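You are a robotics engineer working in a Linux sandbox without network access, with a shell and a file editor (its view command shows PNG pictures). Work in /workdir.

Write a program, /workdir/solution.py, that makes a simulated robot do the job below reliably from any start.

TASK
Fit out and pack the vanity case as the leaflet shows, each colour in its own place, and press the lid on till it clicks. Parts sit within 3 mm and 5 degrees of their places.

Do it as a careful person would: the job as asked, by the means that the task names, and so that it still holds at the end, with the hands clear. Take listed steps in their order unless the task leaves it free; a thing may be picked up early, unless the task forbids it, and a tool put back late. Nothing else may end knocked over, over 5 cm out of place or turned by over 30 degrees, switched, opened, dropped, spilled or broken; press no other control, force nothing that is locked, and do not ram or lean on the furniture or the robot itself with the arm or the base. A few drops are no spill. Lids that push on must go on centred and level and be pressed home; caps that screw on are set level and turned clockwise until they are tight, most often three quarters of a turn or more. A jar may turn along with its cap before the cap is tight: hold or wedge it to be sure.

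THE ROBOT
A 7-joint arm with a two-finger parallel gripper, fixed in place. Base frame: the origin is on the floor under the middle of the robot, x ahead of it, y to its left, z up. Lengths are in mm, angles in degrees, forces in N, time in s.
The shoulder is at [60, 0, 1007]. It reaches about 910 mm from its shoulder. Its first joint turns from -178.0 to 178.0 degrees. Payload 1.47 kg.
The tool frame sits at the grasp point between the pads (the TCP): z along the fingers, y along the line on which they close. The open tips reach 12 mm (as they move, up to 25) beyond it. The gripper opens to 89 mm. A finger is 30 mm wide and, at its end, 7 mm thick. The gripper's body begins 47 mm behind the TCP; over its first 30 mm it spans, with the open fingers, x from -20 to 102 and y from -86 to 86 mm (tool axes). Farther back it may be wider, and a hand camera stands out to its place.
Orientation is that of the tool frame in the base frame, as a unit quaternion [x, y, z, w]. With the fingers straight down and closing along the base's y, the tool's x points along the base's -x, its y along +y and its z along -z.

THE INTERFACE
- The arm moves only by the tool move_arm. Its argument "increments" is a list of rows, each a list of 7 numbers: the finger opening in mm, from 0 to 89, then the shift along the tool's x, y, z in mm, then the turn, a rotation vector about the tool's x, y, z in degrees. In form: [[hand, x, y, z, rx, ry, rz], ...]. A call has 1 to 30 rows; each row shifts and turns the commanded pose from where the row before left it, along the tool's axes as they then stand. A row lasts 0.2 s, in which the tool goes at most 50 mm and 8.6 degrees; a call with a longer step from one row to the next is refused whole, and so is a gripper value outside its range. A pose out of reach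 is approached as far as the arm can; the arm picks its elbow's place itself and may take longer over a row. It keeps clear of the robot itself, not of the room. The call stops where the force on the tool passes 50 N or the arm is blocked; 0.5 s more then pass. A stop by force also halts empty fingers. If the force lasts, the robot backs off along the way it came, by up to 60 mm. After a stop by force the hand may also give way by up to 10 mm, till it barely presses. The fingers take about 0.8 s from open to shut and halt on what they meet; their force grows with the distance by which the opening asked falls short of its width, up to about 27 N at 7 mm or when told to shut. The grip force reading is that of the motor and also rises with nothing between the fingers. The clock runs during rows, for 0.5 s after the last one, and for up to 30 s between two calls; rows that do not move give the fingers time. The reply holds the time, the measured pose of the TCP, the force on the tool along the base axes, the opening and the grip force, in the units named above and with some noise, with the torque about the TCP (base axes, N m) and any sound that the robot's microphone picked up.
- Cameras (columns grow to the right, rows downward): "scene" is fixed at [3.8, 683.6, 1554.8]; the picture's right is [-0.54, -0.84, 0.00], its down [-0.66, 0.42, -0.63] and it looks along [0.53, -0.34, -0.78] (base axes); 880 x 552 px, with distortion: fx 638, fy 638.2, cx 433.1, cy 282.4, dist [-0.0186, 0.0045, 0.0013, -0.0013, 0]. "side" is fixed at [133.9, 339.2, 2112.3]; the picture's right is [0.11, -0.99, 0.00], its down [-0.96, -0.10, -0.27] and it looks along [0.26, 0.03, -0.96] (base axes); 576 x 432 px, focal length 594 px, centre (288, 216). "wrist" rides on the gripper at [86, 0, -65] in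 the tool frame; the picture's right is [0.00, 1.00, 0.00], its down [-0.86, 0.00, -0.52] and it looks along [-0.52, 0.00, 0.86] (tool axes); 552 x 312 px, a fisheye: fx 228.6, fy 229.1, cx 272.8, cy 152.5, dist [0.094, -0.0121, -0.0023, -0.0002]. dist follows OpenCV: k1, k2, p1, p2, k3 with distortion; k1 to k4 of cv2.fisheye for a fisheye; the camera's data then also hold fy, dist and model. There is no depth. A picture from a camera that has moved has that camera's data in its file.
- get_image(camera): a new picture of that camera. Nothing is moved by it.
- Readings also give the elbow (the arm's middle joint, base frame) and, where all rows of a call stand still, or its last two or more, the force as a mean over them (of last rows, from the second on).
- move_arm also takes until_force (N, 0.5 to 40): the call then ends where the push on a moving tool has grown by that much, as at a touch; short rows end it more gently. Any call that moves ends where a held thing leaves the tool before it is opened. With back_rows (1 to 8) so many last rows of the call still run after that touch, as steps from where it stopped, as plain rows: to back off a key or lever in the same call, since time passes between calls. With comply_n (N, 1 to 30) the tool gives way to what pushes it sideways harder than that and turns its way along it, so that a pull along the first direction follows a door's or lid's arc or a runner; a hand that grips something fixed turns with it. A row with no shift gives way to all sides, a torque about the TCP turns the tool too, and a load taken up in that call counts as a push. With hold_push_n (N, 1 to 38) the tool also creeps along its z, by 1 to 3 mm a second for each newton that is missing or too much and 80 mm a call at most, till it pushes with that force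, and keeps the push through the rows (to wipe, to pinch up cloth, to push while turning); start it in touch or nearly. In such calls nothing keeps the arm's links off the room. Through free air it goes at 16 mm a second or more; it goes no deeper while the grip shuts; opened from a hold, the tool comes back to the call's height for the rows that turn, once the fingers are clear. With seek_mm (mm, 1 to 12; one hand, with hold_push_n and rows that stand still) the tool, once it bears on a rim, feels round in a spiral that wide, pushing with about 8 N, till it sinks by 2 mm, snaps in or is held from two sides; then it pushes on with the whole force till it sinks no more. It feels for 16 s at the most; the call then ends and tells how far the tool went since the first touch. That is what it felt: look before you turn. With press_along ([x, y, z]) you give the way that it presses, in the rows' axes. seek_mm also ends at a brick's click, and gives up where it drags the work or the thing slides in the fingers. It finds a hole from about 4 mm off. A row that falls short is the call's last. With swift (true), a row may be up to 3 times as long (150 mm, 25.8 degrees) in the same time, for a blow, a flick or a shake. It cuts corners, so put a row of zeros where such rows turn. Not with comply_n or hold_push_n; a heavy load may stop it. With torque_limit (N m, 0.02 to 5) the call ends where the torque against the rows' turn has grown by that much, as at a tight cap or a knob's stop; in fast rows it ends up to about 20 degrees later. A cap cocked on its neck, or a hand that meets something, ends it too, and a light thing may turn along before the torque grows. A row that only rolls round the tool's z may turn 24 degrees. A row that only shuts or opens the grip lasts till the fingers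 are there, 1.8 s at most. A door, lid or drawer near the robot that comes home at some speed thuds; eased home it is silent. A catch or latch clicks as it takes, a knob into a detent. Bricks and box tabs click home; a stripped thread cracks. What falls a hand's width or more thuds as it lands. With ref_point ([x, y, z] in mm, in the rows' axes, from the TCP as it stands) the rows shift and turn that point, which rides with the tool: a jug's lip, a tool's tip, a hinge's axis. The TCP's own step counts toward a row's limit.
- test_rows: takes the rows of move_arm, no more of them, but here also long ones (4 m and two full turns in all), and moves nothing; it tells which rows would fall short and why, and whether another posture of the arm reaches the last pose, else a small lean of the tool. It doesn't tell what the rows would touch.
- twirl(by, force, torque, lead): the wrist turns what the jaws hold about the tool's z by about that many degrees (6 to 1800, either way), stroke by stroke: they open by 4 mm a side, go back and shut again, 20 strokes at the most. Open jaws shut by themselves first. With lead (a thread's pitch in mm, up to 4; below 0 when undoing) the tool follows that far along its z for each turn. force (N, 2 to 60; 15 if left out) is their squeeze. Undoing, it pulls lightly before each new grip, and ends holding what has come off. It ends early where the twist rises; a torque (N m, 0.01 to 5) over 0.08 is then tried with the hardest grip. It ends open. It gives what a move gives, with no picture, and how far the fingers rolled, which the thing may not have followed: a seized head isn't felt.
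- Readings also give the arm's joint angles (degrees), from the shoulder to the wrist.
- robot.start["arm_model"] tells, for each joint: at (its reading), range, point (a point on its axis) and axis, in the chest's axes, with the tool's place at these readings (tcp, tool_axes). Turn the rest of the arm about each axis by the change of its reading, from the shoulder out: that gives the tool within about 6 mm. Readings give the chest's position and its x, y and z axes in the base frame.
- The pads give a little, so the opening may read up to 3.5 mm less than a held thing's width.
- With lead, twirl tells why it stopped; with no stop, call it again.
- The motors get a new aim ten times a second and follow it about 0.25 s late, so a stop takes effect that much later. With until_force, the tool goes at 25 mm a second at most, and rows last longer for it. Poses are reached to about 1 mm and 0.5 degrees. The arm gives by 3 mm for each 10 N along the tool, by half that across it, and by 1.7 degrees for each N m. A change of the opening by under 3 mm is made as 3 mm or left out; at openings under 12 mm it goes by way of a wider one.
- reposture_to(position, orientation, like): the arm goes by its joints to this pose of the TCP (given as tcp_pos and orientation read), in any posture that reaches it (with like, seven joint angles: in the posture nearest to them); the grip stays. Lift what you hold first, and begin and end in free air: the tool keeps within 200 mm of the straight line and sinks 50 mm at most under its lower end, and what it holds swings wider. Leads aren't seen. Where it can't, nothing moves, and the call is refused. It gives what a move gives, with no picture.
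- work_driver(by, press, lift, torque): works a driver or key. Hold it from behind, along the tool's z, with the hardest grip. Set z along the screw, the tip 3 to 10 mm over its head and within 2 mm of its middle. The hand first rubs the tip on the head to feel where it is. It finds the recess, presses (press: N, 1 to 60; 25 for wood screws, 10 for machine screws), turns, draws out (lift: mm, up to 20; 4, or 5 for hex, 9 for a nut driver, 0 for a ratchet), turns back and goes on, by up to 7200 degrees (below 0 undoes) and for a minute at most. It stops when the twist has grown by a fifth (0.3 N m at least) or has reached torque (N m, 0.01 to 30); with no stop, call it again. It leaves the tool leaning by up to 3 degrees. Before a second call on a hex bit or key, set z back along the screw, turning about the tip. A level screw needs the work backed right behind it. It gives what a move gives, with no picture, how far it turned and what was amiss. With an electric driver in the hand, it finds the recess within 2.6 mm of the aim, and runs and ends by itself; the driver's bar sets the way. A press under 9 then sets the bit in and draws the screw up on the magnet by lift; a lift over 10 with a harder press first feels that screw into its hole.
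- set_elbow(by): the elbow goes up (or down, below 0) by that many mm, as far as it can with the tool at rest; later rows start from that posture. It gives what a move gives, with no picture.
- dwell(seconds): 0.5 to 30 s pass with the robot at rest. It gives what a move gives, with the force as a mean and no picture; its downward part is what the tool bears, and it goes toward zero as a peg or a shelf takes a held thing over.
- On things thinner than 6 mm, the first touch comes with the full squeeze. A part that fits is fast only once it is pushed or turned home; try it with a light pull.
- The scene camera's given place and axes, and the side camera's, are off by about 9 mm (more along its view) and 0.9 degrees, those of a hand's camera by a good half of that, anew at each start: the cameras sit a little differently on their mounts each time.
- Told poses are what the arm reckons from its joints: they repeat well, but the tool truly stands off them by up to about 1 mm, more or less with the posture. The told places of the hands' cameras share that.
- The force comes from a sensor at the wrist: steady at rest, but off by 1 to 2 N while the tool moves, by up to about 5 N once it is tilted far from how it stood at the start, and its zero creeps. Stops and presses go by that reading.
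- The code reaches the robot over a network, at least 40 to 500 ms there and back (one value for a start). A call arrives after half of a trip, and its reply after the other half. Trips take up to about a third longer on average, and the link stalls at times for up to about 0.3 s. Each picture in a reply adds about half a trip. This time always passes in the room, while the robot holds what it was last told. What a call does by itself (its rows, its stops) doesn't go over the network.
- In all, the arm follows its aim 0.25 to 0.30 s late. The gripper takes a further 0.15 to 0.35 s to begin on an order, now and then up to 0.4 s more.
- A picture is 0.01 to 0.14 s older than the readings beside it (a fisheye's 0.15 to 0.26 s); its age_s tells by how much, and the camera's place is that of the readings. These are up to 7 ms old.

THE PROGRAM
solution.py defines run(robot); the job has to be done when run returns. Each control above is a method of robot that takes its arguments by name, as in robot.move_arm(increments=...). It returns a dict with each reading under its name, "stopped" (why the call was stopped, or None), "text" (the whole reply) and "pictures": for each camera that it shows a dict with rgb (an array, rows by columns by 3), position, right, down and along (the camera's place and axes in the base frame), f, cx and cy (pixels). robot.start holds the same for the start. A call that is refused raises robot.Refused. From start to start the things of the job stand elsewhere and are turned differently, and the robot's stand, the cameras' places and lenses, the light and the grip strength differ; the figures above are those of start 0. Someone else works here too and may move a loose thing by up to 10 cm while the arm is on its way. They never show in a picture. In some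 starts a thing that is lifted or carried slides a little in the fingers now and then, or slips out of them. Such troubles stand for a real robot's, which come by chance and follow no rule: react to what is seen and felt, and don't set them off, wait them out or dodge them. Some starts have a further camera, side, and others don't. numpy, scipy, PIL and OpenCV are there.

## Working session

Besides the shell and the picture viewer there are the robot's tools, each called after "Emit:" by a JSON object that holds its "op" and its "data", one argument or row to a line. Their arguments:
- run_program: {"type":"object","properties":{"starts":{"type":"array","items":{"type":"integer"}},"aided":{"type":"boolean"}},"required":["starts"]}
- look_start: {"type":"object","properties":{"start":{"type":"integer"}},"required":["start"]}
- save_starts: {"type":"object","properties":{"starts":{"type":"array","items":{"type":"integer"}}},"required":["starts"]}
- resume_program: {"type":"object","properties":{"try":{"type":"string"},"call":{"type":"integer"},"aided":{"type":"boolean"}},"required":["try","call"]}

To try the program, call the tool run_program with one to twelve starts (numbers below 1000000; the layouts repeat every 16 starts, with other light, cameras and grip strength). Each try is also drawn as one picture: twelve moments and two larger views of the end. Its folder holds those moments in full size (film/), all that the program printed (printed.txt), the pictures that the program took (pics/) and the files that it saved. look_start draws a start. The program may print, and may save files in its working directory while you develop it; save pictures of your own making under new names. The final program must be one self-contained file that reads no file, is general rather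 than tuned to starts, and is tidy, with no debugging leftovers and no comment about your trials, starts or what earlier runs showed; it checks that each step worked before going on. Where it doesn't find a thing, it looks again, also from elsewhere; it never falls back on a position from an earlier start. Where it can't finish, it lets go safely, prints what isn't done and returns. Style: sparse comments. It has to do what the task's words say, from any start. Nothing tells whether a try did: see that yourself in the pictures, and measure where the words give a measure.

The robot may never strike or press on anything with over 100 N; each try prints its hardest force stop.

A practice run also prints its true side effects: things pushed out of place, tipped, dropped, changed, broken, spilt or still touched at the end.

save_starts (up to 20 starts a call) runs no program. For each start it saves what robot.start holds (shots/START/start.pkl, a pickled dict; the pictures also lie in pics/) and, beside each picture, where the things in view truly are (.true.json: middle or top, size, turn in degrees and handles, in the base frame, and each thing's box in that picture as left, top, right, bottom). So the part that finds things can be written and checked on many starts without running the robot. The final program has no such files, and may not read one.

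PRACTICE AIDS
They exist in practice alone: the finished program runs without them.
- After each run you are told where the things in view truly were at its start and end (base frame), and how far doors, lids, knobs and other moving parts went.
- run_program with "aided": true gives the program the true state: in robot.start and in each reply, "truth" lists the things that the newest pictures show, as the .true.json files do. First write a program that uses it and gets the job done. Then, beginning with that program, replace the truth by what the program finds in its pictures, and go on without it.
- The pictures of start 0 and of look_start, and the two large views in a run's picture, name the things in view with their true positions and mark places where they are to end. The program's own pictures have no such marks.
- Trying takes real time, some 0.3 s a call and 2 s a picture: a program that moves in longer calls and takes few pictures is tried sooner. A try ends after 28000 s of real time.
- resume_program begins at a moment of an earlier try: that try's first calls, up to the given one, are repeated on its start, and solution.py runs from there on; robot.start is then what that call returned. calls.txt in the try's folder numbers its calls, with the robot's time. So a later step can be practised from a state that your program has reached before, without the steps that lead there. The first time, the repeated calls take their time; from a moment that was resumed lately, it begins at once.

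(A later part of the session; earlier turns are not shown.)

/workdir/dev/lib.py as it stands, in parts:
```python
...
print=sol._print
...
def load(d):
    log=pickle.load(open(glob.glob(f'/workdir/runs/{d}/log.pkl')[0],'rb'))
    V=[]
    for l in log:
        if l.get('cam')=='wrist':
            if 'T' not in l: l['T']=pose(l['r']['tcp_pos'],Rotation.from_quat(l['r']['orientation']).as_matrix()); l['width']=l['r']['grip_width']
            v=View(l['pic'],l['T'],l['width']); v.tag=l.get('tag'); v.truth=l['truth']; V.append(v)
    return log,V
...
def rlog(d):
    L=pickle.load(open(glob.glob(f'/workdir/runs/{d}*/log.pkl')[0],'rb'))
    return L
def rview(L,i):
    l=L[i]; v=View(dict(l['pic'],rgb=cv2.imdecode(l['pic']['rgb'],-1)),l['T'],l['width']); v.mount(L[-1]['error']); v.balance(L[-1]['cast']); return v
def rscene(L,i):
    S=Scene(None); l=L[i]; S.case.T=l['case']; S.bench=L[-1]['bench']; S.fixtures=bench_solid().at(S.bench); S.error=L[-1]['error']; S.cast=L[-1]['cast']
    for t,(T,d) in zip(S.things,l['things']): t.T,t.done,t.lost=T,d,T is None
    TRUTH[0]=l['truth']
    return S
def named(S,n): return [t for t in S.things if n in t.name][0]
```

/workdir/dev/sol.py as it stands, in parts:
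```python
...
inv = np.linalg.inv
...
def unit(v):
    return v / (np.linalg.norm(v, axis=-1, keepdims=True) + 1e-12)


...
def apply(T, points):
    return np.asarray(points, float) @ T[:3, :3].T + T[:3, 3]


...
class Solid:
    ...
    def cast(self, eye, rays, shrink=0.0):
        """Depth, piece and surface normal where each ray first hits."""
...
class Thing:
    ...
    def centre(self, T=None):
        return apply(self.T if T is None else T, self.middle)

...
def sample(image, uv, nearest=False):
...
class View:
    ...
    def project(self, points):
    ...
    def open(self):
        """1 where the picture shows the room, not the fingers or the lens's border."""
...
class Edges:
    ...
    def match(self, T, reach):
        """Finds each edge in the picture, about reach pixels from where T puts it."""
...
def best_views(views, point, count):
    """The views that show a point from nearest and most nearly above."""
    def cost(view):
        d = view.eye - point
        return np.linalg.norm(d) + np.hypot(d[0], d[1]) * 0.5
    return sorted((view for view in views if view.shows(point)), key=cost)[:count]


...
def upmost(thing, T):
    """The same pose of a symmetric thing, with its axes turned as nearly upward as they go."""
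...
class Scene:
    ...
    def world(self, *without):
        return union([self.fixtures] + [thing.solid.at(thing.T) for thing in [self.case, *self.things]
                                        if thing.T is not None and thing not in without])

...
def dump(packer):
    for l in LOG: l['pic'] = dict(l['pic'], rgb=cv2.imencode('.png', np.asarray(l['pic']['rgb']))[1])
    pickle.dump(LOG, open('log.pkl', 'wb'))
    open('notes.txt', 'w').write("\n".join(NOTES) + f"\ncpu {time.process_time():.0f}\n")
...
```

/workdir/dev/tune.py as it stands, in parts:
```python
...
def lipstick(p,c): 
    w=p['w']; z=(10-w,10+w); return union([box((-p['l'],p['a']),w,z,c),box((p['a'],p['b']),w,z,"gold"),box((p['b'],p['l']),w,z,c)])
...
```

View /workdir/v/a.png

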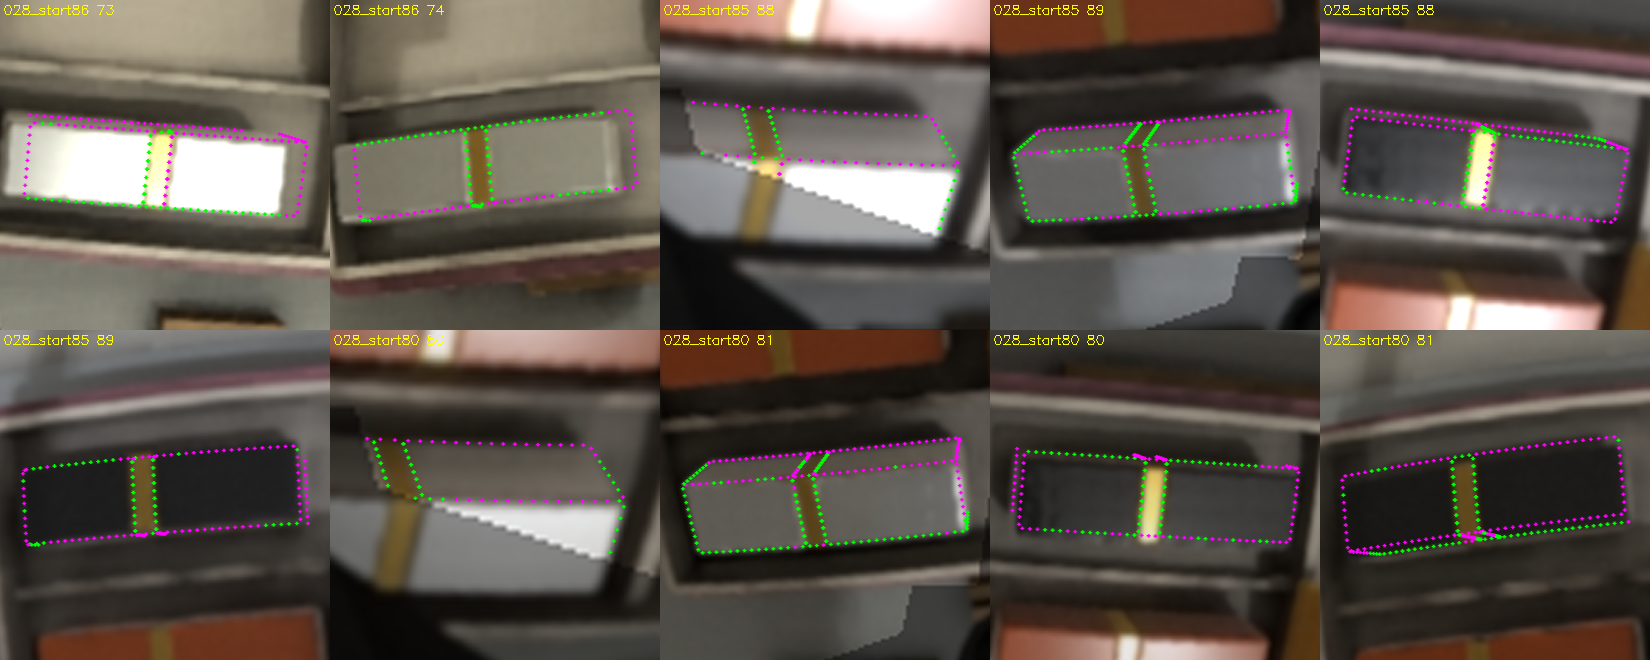

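```bash
cd /workdir/dev; export OMP_NUM_THREADS=1; cat > t36.py <<'EOF'
"""collects lipstick profiles along the axis, in the true orientation, about the band"""
from lib import *
import re
out=[]
for d in sorted(glob.glob('/workdir/runs/01[3-5]*')+glob.glob('/workdir/runs/021*')+glob.glob('/workdir/runs/02[78]*'))[int(sys.argv[1])::2]:
    run=d.split('/')[-1]; L=None; cache={}
    for line in open(d+'/notes.txt'):
        m=re.match(r' *[\d.]+ p(\d+) +(locate|inspect|recheck) (\w+) lipstick.* err \[(.*)\] yaw (\S+)',line)
        if not m: continue
        L=L or rlog(run); i=int(m[1])
        if i+1>=len(L): continue
        err=np.array(m[4].split(),float)
        if np.linalg.norm(err)>10: continue
        S=rscene(L,i+1); th=named(S,m[3])
        if th.T is None: continue
        ids=range(11) if i==10 else (i,) if m[2]=='recheck' else (i-1,i)
        for k in ids:
            if k not in cache: cache[k]=rview(L,k); cache[k].k_=k
        V=best_views([cache[k] for k in ids],th.centre(),4)
        T=upmost(th,th.T); flipped=abs(float(m[5]))>90
        xs=np.arange(-46,46.01,0.25)
        P=np.array([[(x-3.05,y,19.4) for y in (-6,-3,0,3,6)] for x in xs])
        W=S.world(th); rec=[]
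        for v in V:
            Q=apply(T,P); uv=v.project(Q); mid=Q[:,2]
            vis=(W.cast(v.eye,unit(mid-v.eye))[0]>np.linalg.norm(mid-v.eye,axis=1)-1)&(sample(v.open(),uv,nearest=True).min(1)>0)
            prof=sample(v.tones,uv).mean(1); eye=apply(inv(T),v.eye)
            if flipped: prof,vis,eye=prof[::-1],vis[::-1],eye*[-1,-1,1]
            rec.append(dict(prof=prof,vis=vis,eye=eye))
        out.append(dict(run=run,i=i,what=m[2],name=m[3],flipped=flipped,err=err,views=rec))
pickle.dump(out,open(f'/tmp/lip{sys.argv[1]}.pkl','wb'))
EOF
python3 t36.py 0 & python3 t36.py 1; wait; python3 - <<'EOF'
import pickle,numpy as np
D=pickle.load(open('/tmp/lip0.pkl','rb'))+pickle.load(open('/tmp/lip1.pkl','rb'))
print(len(D),[(d['run'],d['i'],d['what'],d['name']) for d in D if d['flipped']])
import cv2
rows=[]
for name in ('silver','black','orange'):
    im=[]
    for d in D:
        if d['name']==name:
            for v in d['views']:
                p=v['prof']; g=np.linalg.norm(p[4:]-p[:-4],axis=1)*v['vis'][2:-2]
                im.append((v['eye'][0]/v['eye'][2],np.clip(g*900,0,255)))
    im=np.array([r for _,r in sorted(im,key=lambda a:a[0])]); rows.append(cv2.resize(im,(540,800),interpolation=cv2.INTER_NEAREST))
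cv2.imwrite('/workdir/v/a.png',np.hstack(rows))
EOF
```

```text
354 [('028_start86', 10, 'locate', 'silver'), ('028_start86', 70, 'recheck', 'silver'), ('028_start86', 74, 'inspect', 'silver'), ('027_start77', 318, 'locate', 'black'), ('027_start77', 319, 'recheck', 'black'), ('027_start77', 323, 'locate', 'black'), ('027_start77', 329, 'locate', 'black'), ('027_start77', 331, 'locate', 'black')][ WARN:0@0.039] global loadsave.cpp:1063 imwrite_ Unsupported depth image for selected encoder is fallbacked to CV_8U.
```

View /workdir/v/a.png

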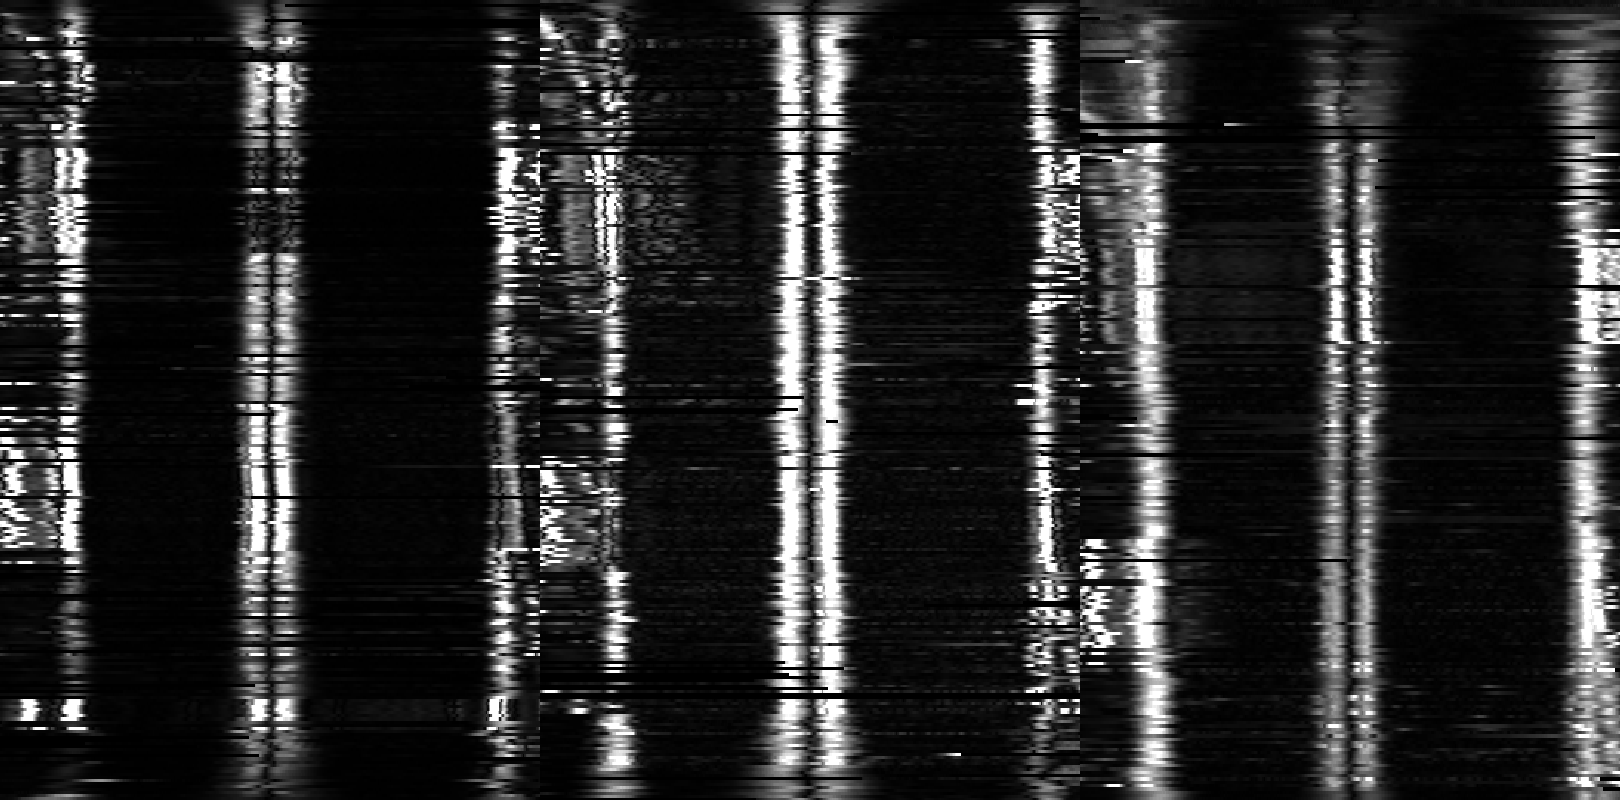

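```bash
cd /workdir/dev; export OMP_NUM_THREADS=1; python3 - <<'EOF'
import pickle,numpy as np
D=pickle.load(open('/tmp/lip0.pkl','rb'))+pickle.load(open('/tmp/lip1.pkl','rb'))
xs=np.arange(-46,46.01,0.25); ix=lambda x:int(round((x+46)*4))
for ticks in ((31,32.5,34,35.5),(31.5,33.25,35),(31,35),(30.5,32,33.5,35)):
  res=[]
  for d in D:
    s=[]
    for v in d['views']:
        E=[]
        for side in (-1,1):
            k=[ix(side*t) for t in ticks]; e=np.linalg.norm(np.diff(v['prof'][k],axis=0),axis=1).sum()
            E.append(e if v['vis'][k].all() else np.nan)
        if not np.isnan(E).any(): s.append((E[0]-E[1])/(E[0]+E[1]+0.1))
    res.append((sum(s),len(s),d['run'],d['i'],d['what'],d['name']))
  print(ticks)
  for what in ('locate','recheck','inspect'):
    r=sorted(x for x in res if x[4]==what and x[1]>0); print(' ',what,len(r),sum(x[1]==0 for x in res if x[4]==what),[(round(float(x[0]),2),x[1],x[2][1:3]+x[2][9:],x[3],x[5][0]) for x in r[:7]],'median',round(float(r[len(r)//2][0]),2))
EOF
```

```text
(31, 32.5, 34, 35.5)
  locate 133 0 [(-0.32, 4, '2886', 10, 's'), (-0.1, 2, '2777', 331, 'b'), (-0.04, 2, '2775', 159, 'b'), (0.15, 2, '2777', 329, 'b'), (0.21, 2, '2777', 323, 'b'), (0.31, 1, '1558', 73, 'b'), (0.39, 4, '2887', 10, 'o')] median 1.86
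  recheck 118 0 [(-0.11, 1, '2888', 74, 's'), (0.11, 1, '2777', 316, 'b'), (0.15, 1, '21111', 87, 'b'), (0.19, 1, '1453', 79, 's'), (0.23, 1, '1332', 93, 'b'), (0.25, 1, '2894', 66, 'o'), (0.25, 1, '2777', 319, 'b')] median 0.79
  inspect 103 0 [(1.06, 2, '2777', 234, 'b'), (1.11, 2, '1332', 92, 'b'), (1.16, 2, '2889', 88, 'b'), (1.19, 2, '2880', 81, 'b'), (1.23, 2, '21111', 93, 'b'), (1.25, 2, '2888', 88, 'b'), (1.25, 2, '2881', 84, 'b')] median 1.69
(31.5, 33.25, 35)
  locate 133 0 [(-0.12, 2, '2775', 159, 'b'), (0.01, 4, '2886', 10, 's'), (0.05, 1, '1558', 73, 'b'), (0.29, 2, '2777', 331, 'b'), (0.38, 2, '2777', 323, 'b'), (0.38, 2, '2777', 329, 'b'), (0.46, 4, '2887', 10, 'o')] median 1.82
  recheck 118 0 [(-0.09, 1, '2888', 74, 's'), (0.14, 1, '21111', 87, 'b'), (0.18, 1, '1556', 77, 's'), (0.23, 1, '1453', 79, 's'), (0.23, 1, '2890', 64, 's'), (0.25, 1, '2777', 319, 'b'), (0.25, 1, '2775', 138, 's')] median 0.79
  inspect 103 0 [(0.87, 2, '2777', 234, 'b'), (0.89, 2, '1332', 92, 'b'), (0.98, 2, '1332', 80, 'b'), (1.02, 2, '1332', 74, 'b'), (1.03, 2, '1332', 86, 'b'), (1.19, 2, '2894', 75, 'b'), (1.24, 2, '21111', 93, 'b')] median 1.68
(31, 35)
  locate 133 0 [(-0.12, 2, '2775', 159, 'b'), (-0.05, 1, '1558', 73, 'b'), (0.29, 4, '2886', 10, 's'), (0.3, 2, '2777', 323, 'b'), (0.34, 2, '2777', 331, 'b'), (0.41, 2, '2777', 329, 'b'), (0.42, 1, '2894', 10, 'b')] median 1.83
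  recheck 118 0 [(-0.13, 1, '2888', 74, 's'), (0.02, 1, '1556', 77, 's'), (0.08, 1, '2777', 210, 's'), (0.1, 1, '21111', 87, 'b'), (0.12, 1, '21111', 74, 's'), (0.2, 1, '1453', 79, 's'), (0.24, 1, '1332', 75, 'b')] median 0.79
  inspect 103 0 [(0.84, 2, '2777', 234, 'b'), (0.88, 2, '2888', 91, 'b'), (0.92, 2, '1332', 92, 'b'), (1.02, 2, '1332', 80, 'b'), (1.05, 2, '2886', 74, 's'), (1.05, 2, '1332', 74, 'b'), (1.09, 2, '2882', 96, 'b')] median 1.66
(30.5, 32, 33.5, 35)
  locate 133 0 [(-0.04, 2, '2775', 159, 'b'), (0.22, 1, '1558', 73, 'b'), (0.32, 2, '2777', 329, 'b'), (0.37, 2, '2777', 331, 'b'), (0.38, 2, '2777', 323, 'b'), (0.44, 4, '2887', 10, 'o'), (0.46, 4, '2886', 10, 's')] median 1.81
  recheck 118 0 [(-0.13, 1, '2888', 74, 's'), (0.05, 1, '21111', 87, 'b'), (0.18, 1, '1453', 79, 's'), (0.2, 1, '1332', 75, 'b'), (0.21, 1, '1332', 81, 'b'), (0.21, 1, '2777', 319, 'b'), (0.21, 1, '1556', 77, 's')] median 0.8
  inspect 103 0 [(0.89, 2, '2777', 234, 'b'), (0.99, 2, '1332', 92, 'b'), (1.03, 2, '1332', 80, 'b'), (1.12, 2, '1332', 74, 'b'), (1.19, 2, '2889', 88, 'b'), (1.22, 2, '2881', 84, 'b'), (1.22, 2, '1332', 86, 'b')] median 1.66
```

```bash
cd /workdir; wc -l src/*.py; cat build.sh; cat src/b3_search.py
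```

```text
   226 src/a_geom.py
   129 src/b1_models.py
   273 src/b2_view.py
   211 src/b3_search.py
   161 src/c_arm.py
   363 src/d_plan.py
   266 src/e_scene.py
   467 src/f_pack.py
  2096 total
#!/bin/bash
cd /workdir
if [ "$1" = final ]; then cat src/*.py | grep -v '#D$' > solution.py; else cat src/*.py dev/tail.py > solution.py; fi
python3 -c "import ast;ast.parse(open('/workdir/solution.py').read())" && wc -l solution.py


class Appearance:
    """Points on a thing's paints and edges, for scoring many poses at once."""

    def __init__(self, thing):
        solid, random = thing.solid, np.random.default_rng(0)
        P, N, area, piece = solid.skin(np.clip(thing.size.max() / 25, 3, 6))
        bare = solid.distances(P + 0.4 * N).min(1) > 0.1
        self.skins = {}
        for paint in sorted(set(solid.paint)):
            which = random.permutation(np.flatnonzero(bare & (solid.paint[piece] == paint)))[:70]
            self.skins[paint] = np.float32(P[which]), np.float32(N[which]), np.float32(area[which])
        P, tangent, a, b, _ = solid.creases(4)
        which = random.permutation(np.flatnonzero(solid.distances(P + 0.5 * (a + b)).min(1) > 0.2))[:130]
        self.creases = [np.float32(column[which]) for column in (P, tangent, a, b)]

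    def scores(self, R, p, views):
        """How well colours and edges agree, for poses with axes R and origins p."""
        turn, p = np.float32(R.transpose(0, 2, 1)), np.float32(p)[:, None]
        shares = np.array([0.4 if paint in PALE else 1.0 for paint in self.skins])
        total = np.zeros(len(p))
        for view in views:
            eye = (np.float32(view.eye) - p) @ np.float32(R)
            for share, (paint, (P, N, area)) in zip(shares / shares.sum(), self.skins.items()):
                uv = view.project(P @ turn + p)
                weight = np.maximum((unit(eye - P) * N).sum(2), 0) * area * sample(view.open(), uv, nearest=True)
                total += share * (weight * sample(view.likeness(paint), uv)).sum(1) / (weight.sum(1) + 0.04 * area.sum())
            P, tangent, a, b = self.creases
            uv = view.project(P @ turn + p)
            run = unit(view.project((P + tangent) @ turn + p) - uv)
            weight = (np.maximum(((eye - P) * a).sum(2), ((eye - P) * b).sum(2)) > 0) * sample(view.open(), uv, nearest=True)
            grain = sample(view.grain(), uv)
            match = grain[..., 0] * (run[..., 1] ** 2 - run[..., 0] ** 2) - 2 * grain[..., 1] * run[..., 0] * run[..., 1]
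            total += (2.0 if shares.max() < 1 else 1.3) * (weight * match).sum(1) / (weight.sum(1) + 10)
        return total / max(len(views), 1)

    def score(self, T, views):
        return self.scores(T[None, :3, :3], T[None, :3, 3], views)[0]


appearance = functools.cache(Appearance)


def best_views(views, point, count):
    """The views that show a point from nearest and most nearly above."""
    def cost(view):
        d = view.eye - point
        return np.linalg.norm(d) + np.hypot(d[0], d[1]) * 0.5
    return sorted((view for view in views if view.shows(point)), key=cost)[:count]


def breed(thing, R, p, views, random, rounds=(1, 0.7, 0.5, 0.3), count=120):
    """The best pose after scattering new ones about the best so far, less widely in each round."""
    turn = np.degrees(7 / thing.size.max()) * np.array({"case": Z, "divider": (4, 1, 1)}.get(thing.kind, 1))
    shift = (10, 2.5, 2.5) if thing.kind == "divider" else 2.5
    score = appearance(thing).scores(R, p, views)
    for scale in rounds:
        elite = np.argsort(-score)[:12]
        parent = random.choice(elite, count)
        spin = R[parent] @ Rotation.from_rotvec(random.normal(0, scale, (count, 3)) * turn, degrees=True).as_matrix()
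        moved = p[parent] + (R[parent] - spin) @ thing.middle + np.einsum("kij,kj->ki", spin, random.normal(0, scale, (count, 3)) * shift)
        R, p = np.concatenate([R[elite], spin]), np.concatenate([p[elite], moved])
        score = np.concatenate([score[elite], appearance(thing).scores(spin, moved, views)])
    return pose(p[score.argmax()], R[score.argmax()])


def guess_case(case, views):
    """Rough poses for the case at the large pink patches of some views, each with its score, the likeliest first."""
    random, guesses, count = np.random.default_rng(0), [], 1500
    for view in views:
        mask = cv2.morphologyEx(np.uint8(view.likeness("pink") > 0.3) & view.open(), cv2.MORPH_OPEN, np.ones((7, 7)))
        _, labels, stats, _ = cv2.connectedComponentsWithStats(mask)
        for k in np.argsort(-stats[1:, 4])[:3] + 1:
            if stats[k, 4] < 500:
                continue
            pixels = np.argwhere(labels == k)[:, ::-1]
            rays = view.rays(pixels[random.integers(len(pixels), size=(count, 3))].mean(1))
            level = random.uniform(*WORK_HEIGHTS, count)
            p = view.eye + rays * ((level + 40 - view.eye[2]) / np.minimum(rays[:, 2], -0.1))[:, None] - 40 * Z
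            R = Rotation.from_euler("Z", random.uniform(0, 180, (count, 1)), degrees=True).as_matrix()
            seeing = [v for v in views if v is view or v.shows(np.median(p, axis=0))]
            T = breed(case, R, p, seeing, random, (4, 4, 3, 2, 2, 1, 1, 0.5), 200)
            filled = sample(mask, view.project(apply(T, box(95, 60, (69, 70)).skin(15)[0])), nearest=True).mean()
            guesses.append((filled * appearance(case).score(T, seeing), T))
    return sorted(guesses, key=lambda guess: -guess[0])


class Search:
    """Finds a thing anywhere in some views: poses are drawn at patches of its colours, bred and fitted."""

    def __init__(self, thing, views, world, bench):
        self.thing, self.views, self.world, self.bench = thing, views, world, bench
        self.random = np.random.default_rng(len(views))

    def patches(self):
        """Groups of rays through patches of the thing's colours that nothing known accounts for."""
        groups, level = [], self.bench[2, 3] + self.thing.size[2] * 0.7
        for view, paint in itertools.product(self.views, self.thing.keys):
            mask = np.uint8(view.likeness(paint) > 0.4) & view.open()
            if paint in PALE:
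                mask &= (view.standing_out(0, 45 if paint == "silver" else 80) > 0.25) & (view.tones[..., 0] > -0.1)
            alike = (paint, "paper", "wood", *(PALE if paint in PALE else ("yellow",) if paint == "gold" else ()))
            _, labels, stats, middles = cv2.connectedComponentsWithStats(mask)
            points = view.on_level(middles[1:], level)
            local = apply(inv(self.bench), points)
            area = stats[1:, 4] * (np.linalg.norm(points - view.eye, axis=1) / view.focal[0]) ** 2
            for k in np.flatnonzero((area > 25) & (area < 2.5 * np.prod(np.sort(self.thing.size)[1:])) & (stats[1:, 4] > 5)
                                    & (np.abs(local[:, 0]) < 560) & (np.abs(local[:, 1] + 70) < 250)):
                pixels = np.argwhere(labels == k + 1)[:, ::-1]
                rays = view.rays(pixels[self.random.integers(len(pixels), size=30)])
                rays = rays[~np.isin(self.world.paint[self.world.cast(view.eye, rays, -1.5)[1]], alike)]
                if len(rays) < 12:
                    continue
                group = next((g for g in groups if np.linalg.norm(g[0] - points[k]) < 30), None)
                if group is None:
                    group = (points[k], [])
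                    groups.append(group)
                group[1].append((view, paint, rays))
        return sorted(groups, key=lambda group: -len(group[1]))[:24]

    def resting(self, over, count):
        """Ways in which the thing might lie, turned over by some angle or, if that is None, anyhow."""
        kind, random = self.thing.kind, self.random
        if over is None and kind not in ("tray", "lid"):
            return Rotation.from_quat(random.normal(size=(count, 4))).as_matrix()
        heading = random.uniform(-180, 180, count)
        if over is None:
            leans = random.normal(0, 8, (count, 2)) + random.uniform(-45, 45, (count, 1)) * np.eye(2)[random.integers(2, size=count)] * (1, 0.6)
            return Rotation.from_euler("ZXY", np.column_stack([heading, leans]), degrees=True).as_matrix()
        if kind == "divider" and not over:
            heading[::2] = bearing(self.bench[:3, 0]) + 90.0 * (random.random(len(heading[::2])) < 0.3)
        limit = {"lipstick": 18, "compact": 20, "lid": 5, "tray": 4, "divider": over / 12}.get(kind, 0)
        roll = over + random.normal(0, 22, count) * (kind == "divider" and over > 0) * (random.random(count) < 0.6)
        lean = random.normal(0, 1, (count, 3)) * [1, 1, 0] * limit * (random.random((count, 1)) < 0.4)
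        return (Rotation.from_rotvec(lean, degrees=True)
                * Rotation.from_euler("ZX", np.column_stack([heading, roll]), degrees=True)).as_matrix()

    def grounds(self, point):
        """The heights of what a thing near a point might rest on, the lowest first."""
        above = point + 300 * Z + np.vstack([np.zeros((3, 3)), 22 * circle(22, 25)])
        ground = [p[2] - self.world.cast(p, -Z[None])[0][0] for p in above]
        if self.thing.size[0] > 100 and np.all(np.abs(apply(inv(self.bench), point)[:2]) < (150, 115)):
            ground += [self.bench[2, 3] + RIM] * 5
        return np.sort(np.clip(ground, self.bench[2, 3] - BOARD_HEIGHT, self.bench[2, 3] + 90))

    def draw(self, R, grounds, sources):
        """Origins for axes R that put the thing on some ground and its colour on some ray."""
        height = self.random.choice(grounds, len(R)) - (R[:, 2] @ self.thing.corners[::3].T).min(1)
        p = np.zeros((len(R), 3))
        for k, (view, paint, rays) in enumerate(sources):
            part = slice(k, None, len(sources))
            P, N, _ = appearance(self.thing).skins[paint]
            facing = R[part, 2] @ N.T + self.random.random((len(R[part]), len(N)))
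            anchor = np.einsum("kij,kj->ki", R[part], P[facing.argmax(1)])
            ray = rays[self.random.integers(len(rays), size=len(anchor))]
            p[part] = view.eye + ray * ((height[part] + anchor[:, 2] - view.eye[2]) / ray[:, 2])[:, None] - anchor
        return p

    def rate(self, T, views, give=(20, 20, 20, 10, 10, 10)):
        """The fit that starts at T, with a merit from its edges, its colours and how it rests."""
        thing = self.thing
        fit = Fit(thing, T, views, self.world, give, reaches=(2.5, 1.5, 1, 1))
        gap = self.world.distances(apply(fit.T, np.vstack([thing.corners[::2], thing.middle]))).min()
        distance = min((np.linalg.norm(view.eye - thing.centre(fit.T)) for view in views), default=0)
        fit.merit = fit.quality + appearance(thing).score(fit.T, views) / 2 - 0.08 * max(abs(gap) - 2.5, 0) - max(distance - 400, 0) / 300
        return fit

    def notch_darkness(self, T, views):
        """The long divider is notched from above, the short ones from below."""
        notches, heights = ((-35, 35), range(24, 38, 2)) if self.thing.size[0] > 200 else ((0,), range(4, 18, 2))
        points = np.array([[[(x + aside, 0, z) for aside in (-7, 7, -1, 0, 1)] for z in heights] for x in notches])
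        light = np.array([sample(view.tones, view.project(apply(T, points)))[..., 0] for view in views])
        return np.sum(light[..., :2].mean(-1) - light[..., 2:].min(-1)) if views else 0.0

    def better_way_round(self, fit, views):
        thing = self.thing
        if thing.kind == "divider" and angle_between(fit.T[:3, 2], Z) > 30:
            fit.T = max(fit.T, fit.T @ turned(np.eye(4), 180 * X, thing.middle), key=lambda T: self.notch_darkness(T, views))
            fit.merit -= 0.5 * (self.notch_darkness(fit.T, views) < 3)
        if thing.kind not in ("lipstick", "tray", "pot", "compact"):
            return fit
        axis = fit.T[:3, 2] if thing.kind == "tray" else np.cross(fit.T[:3, 2 if thing.round else 0], [0.01, 0, 1])
        other = self.rate(turned(fit.T, 180 * unit(axis), thing.centre(fit.T)), views)
        return max(fit, other, key=lambda f: f.merit)

    def run(self, effort=1):
        """The likeliest fits, the best first."""
        thing, starts, fits = self.thing, [], []
        large = thing.size.max() > 100
        ways = [0] + [LYING.get(thing.kind)] * (thing.kind in ("bottle", "pot", "divider")) + [None] * (effort > 1 and thing.kind != "divider")
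        rounds = (4, 4, 3, 3, 2, 2, 1.5, 1) * (effort > 1 and thing.kind in ("tray", "lid")) + (1, 0.7, 0.5, 0.3)
        for point, sources in self.patches():
            views, grounds = best_views(self.views, point, 3), self.grounds(point)
            for share, over in itertools.product(range(effort), ways):
                R = self.resting(over, 500 if large or over is None else 250)
                p = self.draw(R, grounds[:len(grounds) // (share + 1)], sources)
                free = self.world.distances(p + R @ thing.middle).min(1) > thing.size.min() / 2 - 6
                score = appearance(thing).scores(R, p, views[:2]) * (free | large)
                elite = np.argsort(-score)[:40]
                starts.append((score.max(), R[elite], p[elite], views))
        bred = [breed(thing, R, p, views, self.random, rounds) for _, R, p, views in sorted(starts, key=lambda s: -s[0])[:4 * effort]]
        if thing.T is not None:
            bred.append(breed(thing, thing.T[None, :3, :3], thing.T[None, :3, 3], best_views(self.views, thing.centre(), 3),
                              self.random, (3, 2, 2, 1.5, 1, 0.7, 0.5, 0.3)))
        for T in bred:
            views = best_views(self.views, thing.centre(T), 3)
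            fits.append(self.better_way_round(self.rate(T, views), views))
            if thing.kind in ("lipstick", "compact") and abs(upmost(thing, fits[-1].T)[2, 2]) < 0.75:
                fits[-1].merit -= 0.25
        return sorted(fits, key=lambda fit: -fit.merit)
```

```bash
cd /workdir; cat src/e_scene.py
```

```text
# ---------------------------------------------------------------- keeping track of things

FOUND, STILL_THERE, SEATED, GONE = 0.85, 0.7, 0.6, 0.4
PLAIN = {"divider": 1.7}
SURVEY = [(330, -70), (220, -200), (110, -70), (0, -200), (-110, -70), (-220, -200), (-330, -70)]
SECOND_SURVEY = [(-420, -200), (-330, 20), (-280, -140), (-120, -230), (0, 0), (120, -230), (280, -140), (330, 20), (400, -200)]


class Scene:
    def __init__(self, arm):
        self.arm = arm
        self.case = Thing("case", "case", case_solid(), ["pink"], None)
        self.things = list(leaflet_steps())
        self.tray = next(thing for thing in self.things if thing.kind == "tray")
        self.bench = self.fixtures = self.cast = None
        self.error = np.zeros(6)

    def world(self, *without):
        return union([self.fixtures] + [thing.solid.at(thing.T) for thing in [self.case, *self.things]
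                                        if thing.T is not None and thing not in without])

    def overhead(self, T, load=None):
        """T, raised till the hand and the points that it carries pass over everything."""
        points = np.vstack([group[::5] for group, _ in hand_points(60)] + ([] if load is None else [load[1]]))
        level = WORK_HEIGHTS[1] + 120 if self.case.T is None else (20 if load is None else 30) + max(
            apply(thing.T, thing.corners)[:, 2].max() for thing in [self.case, *self.things]
            if thing.T is not None and (load is None or thing is not load[0]))
        for _ in range(2):
            T = self.arm.within_reach(shifted(T, max(level - apply(T, points)[:, 2].min(), 0) * Z))
        return T

    def unwind(self):
        arm = self.arm
        if arm.contorted():
            note("contorted", np.array(arm.reply["joint angles"]))  #D
            arm.move(arm.within_reach(shifted(self.overhead(arm.aim), 80 * Z)), step=25, turn=4)
            arm.straighten(WORK_HEIGHTS[1] + 280)

    def travel(self, goal, load=None, opening=None):
        """Goes up, and across to above the goal."""
        arm = self.arm
        if load is None:
            self.unwind()
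        start, end = self.overhead(arm.aim, load), self.overhead(goal, load)
        speed = dict(step=40, turn=8) if load is None else dict(step=22, turn=5.5)
        if start[2, 3] > arm.aim[2, 3] + 3:
            arm.go(start, step=speed["step"] * 0.6, turn=4)
        if opening is not None:
            arm.opening = opening
        arm.go((end, arm.twist(end)), **speed)

    def picture(self):
        view = View(self.arm.robot.get_image(camera="wrist")["pictures"]["wrist"], self.arm.T, self.arm.width)
        view.mount(self.error)
        view.balance(self.cast)
        keep(self, view)  #D
        return view

    def look_from(self, eye, heading, pitch, roll=0.0):
        R = downward(heading, pitch, roll)
        try:
            self.travel(pose(eye - R @ CAMERA[:3, 3], R), opening=0.0)
        except Trouble as trouble:
            if "out of reach" not in str(trouble):
                raise
        return self.picture()

    def survey(self, spots, height=290):
        return [self.look_from(apply(self.bench, (x, y, height)), bearing(self.bench[:3, 1]), 31) for x, y in spots]

    def close_views(self, point, offsets=((-50, 30), (50, -20)), height=180):
        heading = bearing(self.bench[:3, 1])
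        return [self.look_from(point + self.bench[:3, :3] @ (x, y, height), heading, 25, -x / 5) for x, y in offsets]

    def find_case(self):
        """Finds the case, and from it the hand camera's true mounting and colour cast."""
        arm, case = self.arm, self.case
        views = [View(picture, *((arm.T, arm.width) if camera == "wrist" else ()))
                 for camera, picture in arm.robot.start["pictures"].items()]
        spots = [T[:3, 3] for _, T in guess_case(case, views) if np.linalg.norm(T[:2, 3] - arm.shoulder[:2]) < 850][:3]
        spots += [arm.shoulder * [1, 1, 0] + rot(Z * a) @ (600, 0, np.mean(WORK_HEIGHTS)) for a in (35, 65, 0, -35, -65)]
        for spot in spots:
            case.T = None
            heading = arm.outward(spot)
            view = self.look_from(spot + rot(Z * heading) @ (-50, 0, 330), heading, 25)
            for score, T in guess_case(case, [view])[:1]:
                note("case guess", score)  #D
                if score > 0.8 and self.measure_case(T, view):
                    return
        raise Trouble("the case was not found")

    def measure_case(self, T, view):
        case = self.case
        case.T = T if T[:3, 1] @ (T[:3, 3] - self.arm.shoulder) > 0 else T @ pose(R=rot(Z * 180))
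        views = [view] + [self.look_from(apply(case.T, eye), bearing(case.T[:3, 0]) + heading, pitch, roll)
                          for eye, heading, pitch, roll in (((-60, -70, 260), 180, 20, -15), ((0, 20, 230), 90, 10, 0),
                                                            ((60, -70, 260), 0, 20, 15))]
        error, quality = calibrate(case, views, bench_solid().at(case.T), np.zeros(6), (10, 8, 6, 4, 2.5, 1.5, 1, 1))
        note("calibrated", error, quality, case.T[:3, 3])  #D
        if quality > 0.5:
            self.error, self.bench, self.fixtures, self.first_views = error, case.T, bench_solid().at(case.T), views
        return quality > 0.5

    def take_stock(self):
        views = self.first_views + self.survey(SURVEY)
        self.error, _ = calibrate(self.case, views, self.fixtures, self.error, (2.5, 1.5, 1, 1))
        self.bench, self.fixtures = self.case.T, bench_solid().at(self.case.T)
        self.cast = np.median([view.cast for view in views], axis=0)
        for view in views:
            view.balance(self.cast)
        order = ["divider", "pot", "bottle", "lid", "tray", "compact", "orange", "black", "silver"]
        wanted = sorted(self.things, key=lambda thing: next(k for k, word in enumerate(order) if word in thing.name))
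        wanted = [thing for thing in wanted if not self.locate(thing, views)]
        if wanted:
            views += self.survey(SECOND_SURVEY, 230)
            for thing in wanted:
                self.locate(thing, views, effort=2)
        self.tell_black_from_silver(views)

    def tell_black_from_silver(self, views):
        pair = [thing for thing in self.things if thing.name.split()[0] in ("black", "silver") and thing.T is not None]
        tops = [apply(upmost(thing, thing.T), [(x, 0, 20) for x in (-28, -15, 10, 28)]) for thing in pair]
        light = [np.median([sample(view.tones, view.project(top))[:, 0] for view in best_views(views, top[2], 4)] or [0]) for top in tops]
        note("silver, black", np.array(light))  #D
        if len(pair) == 2 and light[0] < light[1] - 0.1:
            pair[0].T, pair[1].T = pair[1].T, pair[0].T

    def locate(self, thing, views, effort=1, least=FOUND):
        """Searches the views for a thing. True if it was found."""
        search = Search(thing, views, self.world(thing), self.bench)
        starts = [] if thing.T is None else [thing.T]
        if thing.kind == "divider":
            x, y, _ = HOLDERS[thing.name.split()[0]]
            starts.append(self.bench @ pose((x, y, 0)))
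        fits = [search.rate(T, best_views(views, thing.centre(T), 4), give=(5, 5, 2, 2, 2, 5)) for T in starts]
        if thing.kind == "compact" and fits:
            if abs(thing.T[2, 2]) < 0.1:
                fits[0].merit += 0.45  # Stood on its rim, it shows only glare for its faces.
            else:
                fits = [search.better_way_round(fits[0], best_views(views, thing.centre(), 4))]
        if not any(fit.merit > (1.1 if thing.T is None else PLAIN.get(thing.kind, 1.1)) for fit in fits):
            fits += search.run(effort)
        twins = [other for other in self.things if other is not thing and other.kind == thing.kind and not other.lost]
        fits = [fit for fit in fits if all(np.linalg.norm(other.centre() - thing.centre(fit.T)) > 10 for other in twins)]
        best = max(fits, key=lambda fit: fit.merit, default=None)
        note("locate", thing.name, np.array(sorted(fit.merit for fit in fits)[::-1][:3]), best and truth_error(self, thing, best.T))  #D
        thing.lost = best is None or best.merit < least
        if not thing.lost:
            thing.T = best.T
        return not thing.lost

    def find(self, thing, near=None):
        """Looks for a thing about a point, then all over the bench."""
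        views, least = [], 1.3 if thing.kind == "divider" else FOUND
        if near is not None:
            x, y, _ = apply(inv(self.bench), near)
            near = apply(self.bench, (np.clip(x, -420, 420), np.clip(y, -260, 80), 30))
            for offsets, height in ((((-50, 30), (50, -20)), 180), (((90, 50), (0, -80), (-90, -30)), 220)):
                views += self.close_views(near, offsets, height)
                if self.locate(thing, views, 2, least):
                    return
        for spots, height, demand in ((SURVEY, 290, least), (SECOND_SURVEY, 230, FOUND)):
            views += self.survey(spots, height)
            if self.locate(thing, views, 3, demand):
                return
        raise Trouble(f"the {thing.name} was not found")

    def recheck(self, thing, view, least):
        """False if the view shows that the thing has left its place. Refines that place otherwise."""
        fit = Search(thing, [view], self.world(thing), self.bench).rate(thing.T, [view], give=(3, 3, 0.2, 0.2, 0.2, 4))
        shift = mismatch(thing, fit.T, thing.T)
        if least > GONE or fit.merit < 0.6:  #D
            note("recheck", thing.name, fit.merit, fit.quality, fit.count, shift, truth_error(self, thing, fit.T))  #D
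        if least > GONE and fit.merit > least and shift < 4:
            thing.T = fit.T
            return True
        return least <= GONE and (fit.count < 25 or fit.merit > least)

    def neighbours_moved(self, point, view, busy):
        """Marks as lost what no longer stands near a point. True if there is any such thing."""
        moved = [thing for thing in self.things
                 if thing is not busy and thing.T is not None and not thing.done and not thing.lost
                 and np.linalg.norm(thing.centre() - point) < 150 + thing.size.max() / 2
                 and self.in_plain_sight(thing, view, busy) and not self.recheck(thing, view, GONE)]
        for thing in moved:
            thing.lost = True
        return moved

    def in_plain_sight(self, thing, view, busy):
        points = apply(thing.T, thing.corners[::max(1, len(thing.corners) // 30)])
        depth = self.world(thing).cast(view.eye, unit(points - view.eye))[0]
        seen = (depth > np.linalg.norm(points - view.eye, axis=1) - 3) & (sample(view.open(), view.project(points), nearest=True) > 0)
        return seen.mean() > 0.8

    def refit_case(self, views, play=2.0):
        """Follows the case and all that it holds, by the tray once that is in, and lines the views up with it."""
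        guide = self.tray if self.tray.done else self.case
        world = self.world(guide)
        fits = [Fit(guide, guide.T, [view], world, give=(play, play, 1, 0.08, 0.08, play / 3)) for view in views]
        good = [(view, fit) for view, fit in zip(views, fits) if fit.quality > 0.5 and fit.count > 30]
        if good:
            local = [inv(guide.T) @ fit.T for _, fit in good]
            T = guide.T @ pose(np.mean([A[:3, 3] for A in local], 0) * [1, 1, 0], rot(np.mean([rotvec(A) for A in local], 0) * Z))
        else:
            fit = Fit(guide, guide.T, views, world, reaches=(12, 10, 8, 6, 4, 2.5, 1.5, 1, 1))
            T = fit.T if fit.quality > 0.6 and fit.count > 120 else guide.T
            note("case loose", fit.quality, fit.count)  #D
        motion = T @ inv(guide.T)
        for thing in [self.case, *(thing for thing in self.things if thing.done)]:
            thing.T = motion @ thing.T
        for view, fit in good:
            view.move(T @ inv(fit.T))
        note("case", min(f.quality for f in fits), min(f.count for f in fits), (inv(self.bench) @ self.case.T)[:3, 3], rotvec(inv(self.bench) @ self.case.T)[2])  #D

    def home(self, thing):
        """A thing's place, which follows the tray's play for what lies on it, and half of that for the lid."""
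        T = self.case.T
        if self.tray.done and thing is not self.tray:
            play = inv(T) @ self.tray.T @ inv(self.tray.place)
            share = 0.5 if thing.kind == "lid" else 1.0
            T = T @ pose(share * play[:3, 3] * [1, 1, 0], rot(share * rotvec(play) * Z))
        return T @ thing.place

    def nearest_home(self, thing):
        """Of the poses that count as a thing's place, the one that it is closest to."""
        return min((T for T, cost in equivalents(thing, self.home(thing)) if not cost),
                   key=lambda T: mismatch(thing, T, upmost(thing, thing.T), whole=True))

    def misplacement(self, thing):
        """How far a thing is from its place, in mm and in degrees."""
        T, place = upmost(thing, thing.T), self.nearest_home(thing)
        angle = angle_between(T[:3, 2], place[:3, 2]) if thing.round else np.linalg.norm(rotvec(T @ inv(place)))
        return np.linalg.norm(thing.centre(T) - thing.centre(place)), angle

    def fit_at_home(self, thing, views):
        """The fit of a thing that rests in or near its place."""
        world, start = self.world(thing), self.nearest_home(thing)
        give = {"divider": (1, 3, 3, 0.1, 2, 2), "tray": (3, 3, 3, 1.5, 1.5, 2), "lid": (3, 3, 3, 1.5, 1.5, 2),
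                "compact": (3, 3, 2, 3, 3, 1)}.get(thing.kind, (5, 5, 0.2, 0.1, 0.1, 5))
        steps = [(0, 0, 0)] + ([] if thing.snug else [(4, 0, 0), (-4, 0, 0), (0, 4, 0), (0, -4, 0)])
        first, *others = (Fit(thing, start @ pose(step), views, world, give, axes=start[:3, :3]) for step in steps)
        return max([first] + [fit for fit in others if fit.quality > first.quality + 0.05], key=lambda fit: fit.quality)

    def inspect(self, thing):
        """Measures where a thing that was just put into the case has come to lie."""
        views = self.close_views(thing.centre())
        self.refit_case(views)
        fit = self.fit_at_home(thing, views)
        looks = appearance(thing).score(fit.T, views)
        thing.T, thing.lost = fit.T, fit.quality + looks / 2 < SEATED
        note("inspect", thing.name, fit.quality, fit.quality + looks / 2, fit.count,  #D
             (inv(self.home(thing)) @ fit.T)[:3, 3], np.array(self.misplacement(thing)), truth_error(self, thing, fit.T))  #D

    def audit(self, things):
        """Looks once more at things that are about to be covered, and marks any that has left its place."""
        views = self.close_views(apply(self.case.T, (0, 0, RIM)), ((-60, 25), (0, -30), (60, 25)), 150)
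        self.refit_case(views)
        for thing in things:
            fit = self.fit_at_home(thing, best_views(views, thing.centre(), 2))
            merit = fit.quality + appearance(thing).score(fit.T, best_views(views, thing.centre(), 2)) / 2
            note("audit", thing.name, merit, mismatch(thing, fit.T, thing.T), (inv(self.home(thing)) @ fit.T)[:3, 3])  #D
            if merit < SEATED or mismatch(thing, fit.T, thing.T) > 2.5:
                thing.done = False
                self.inspect(thing)
```

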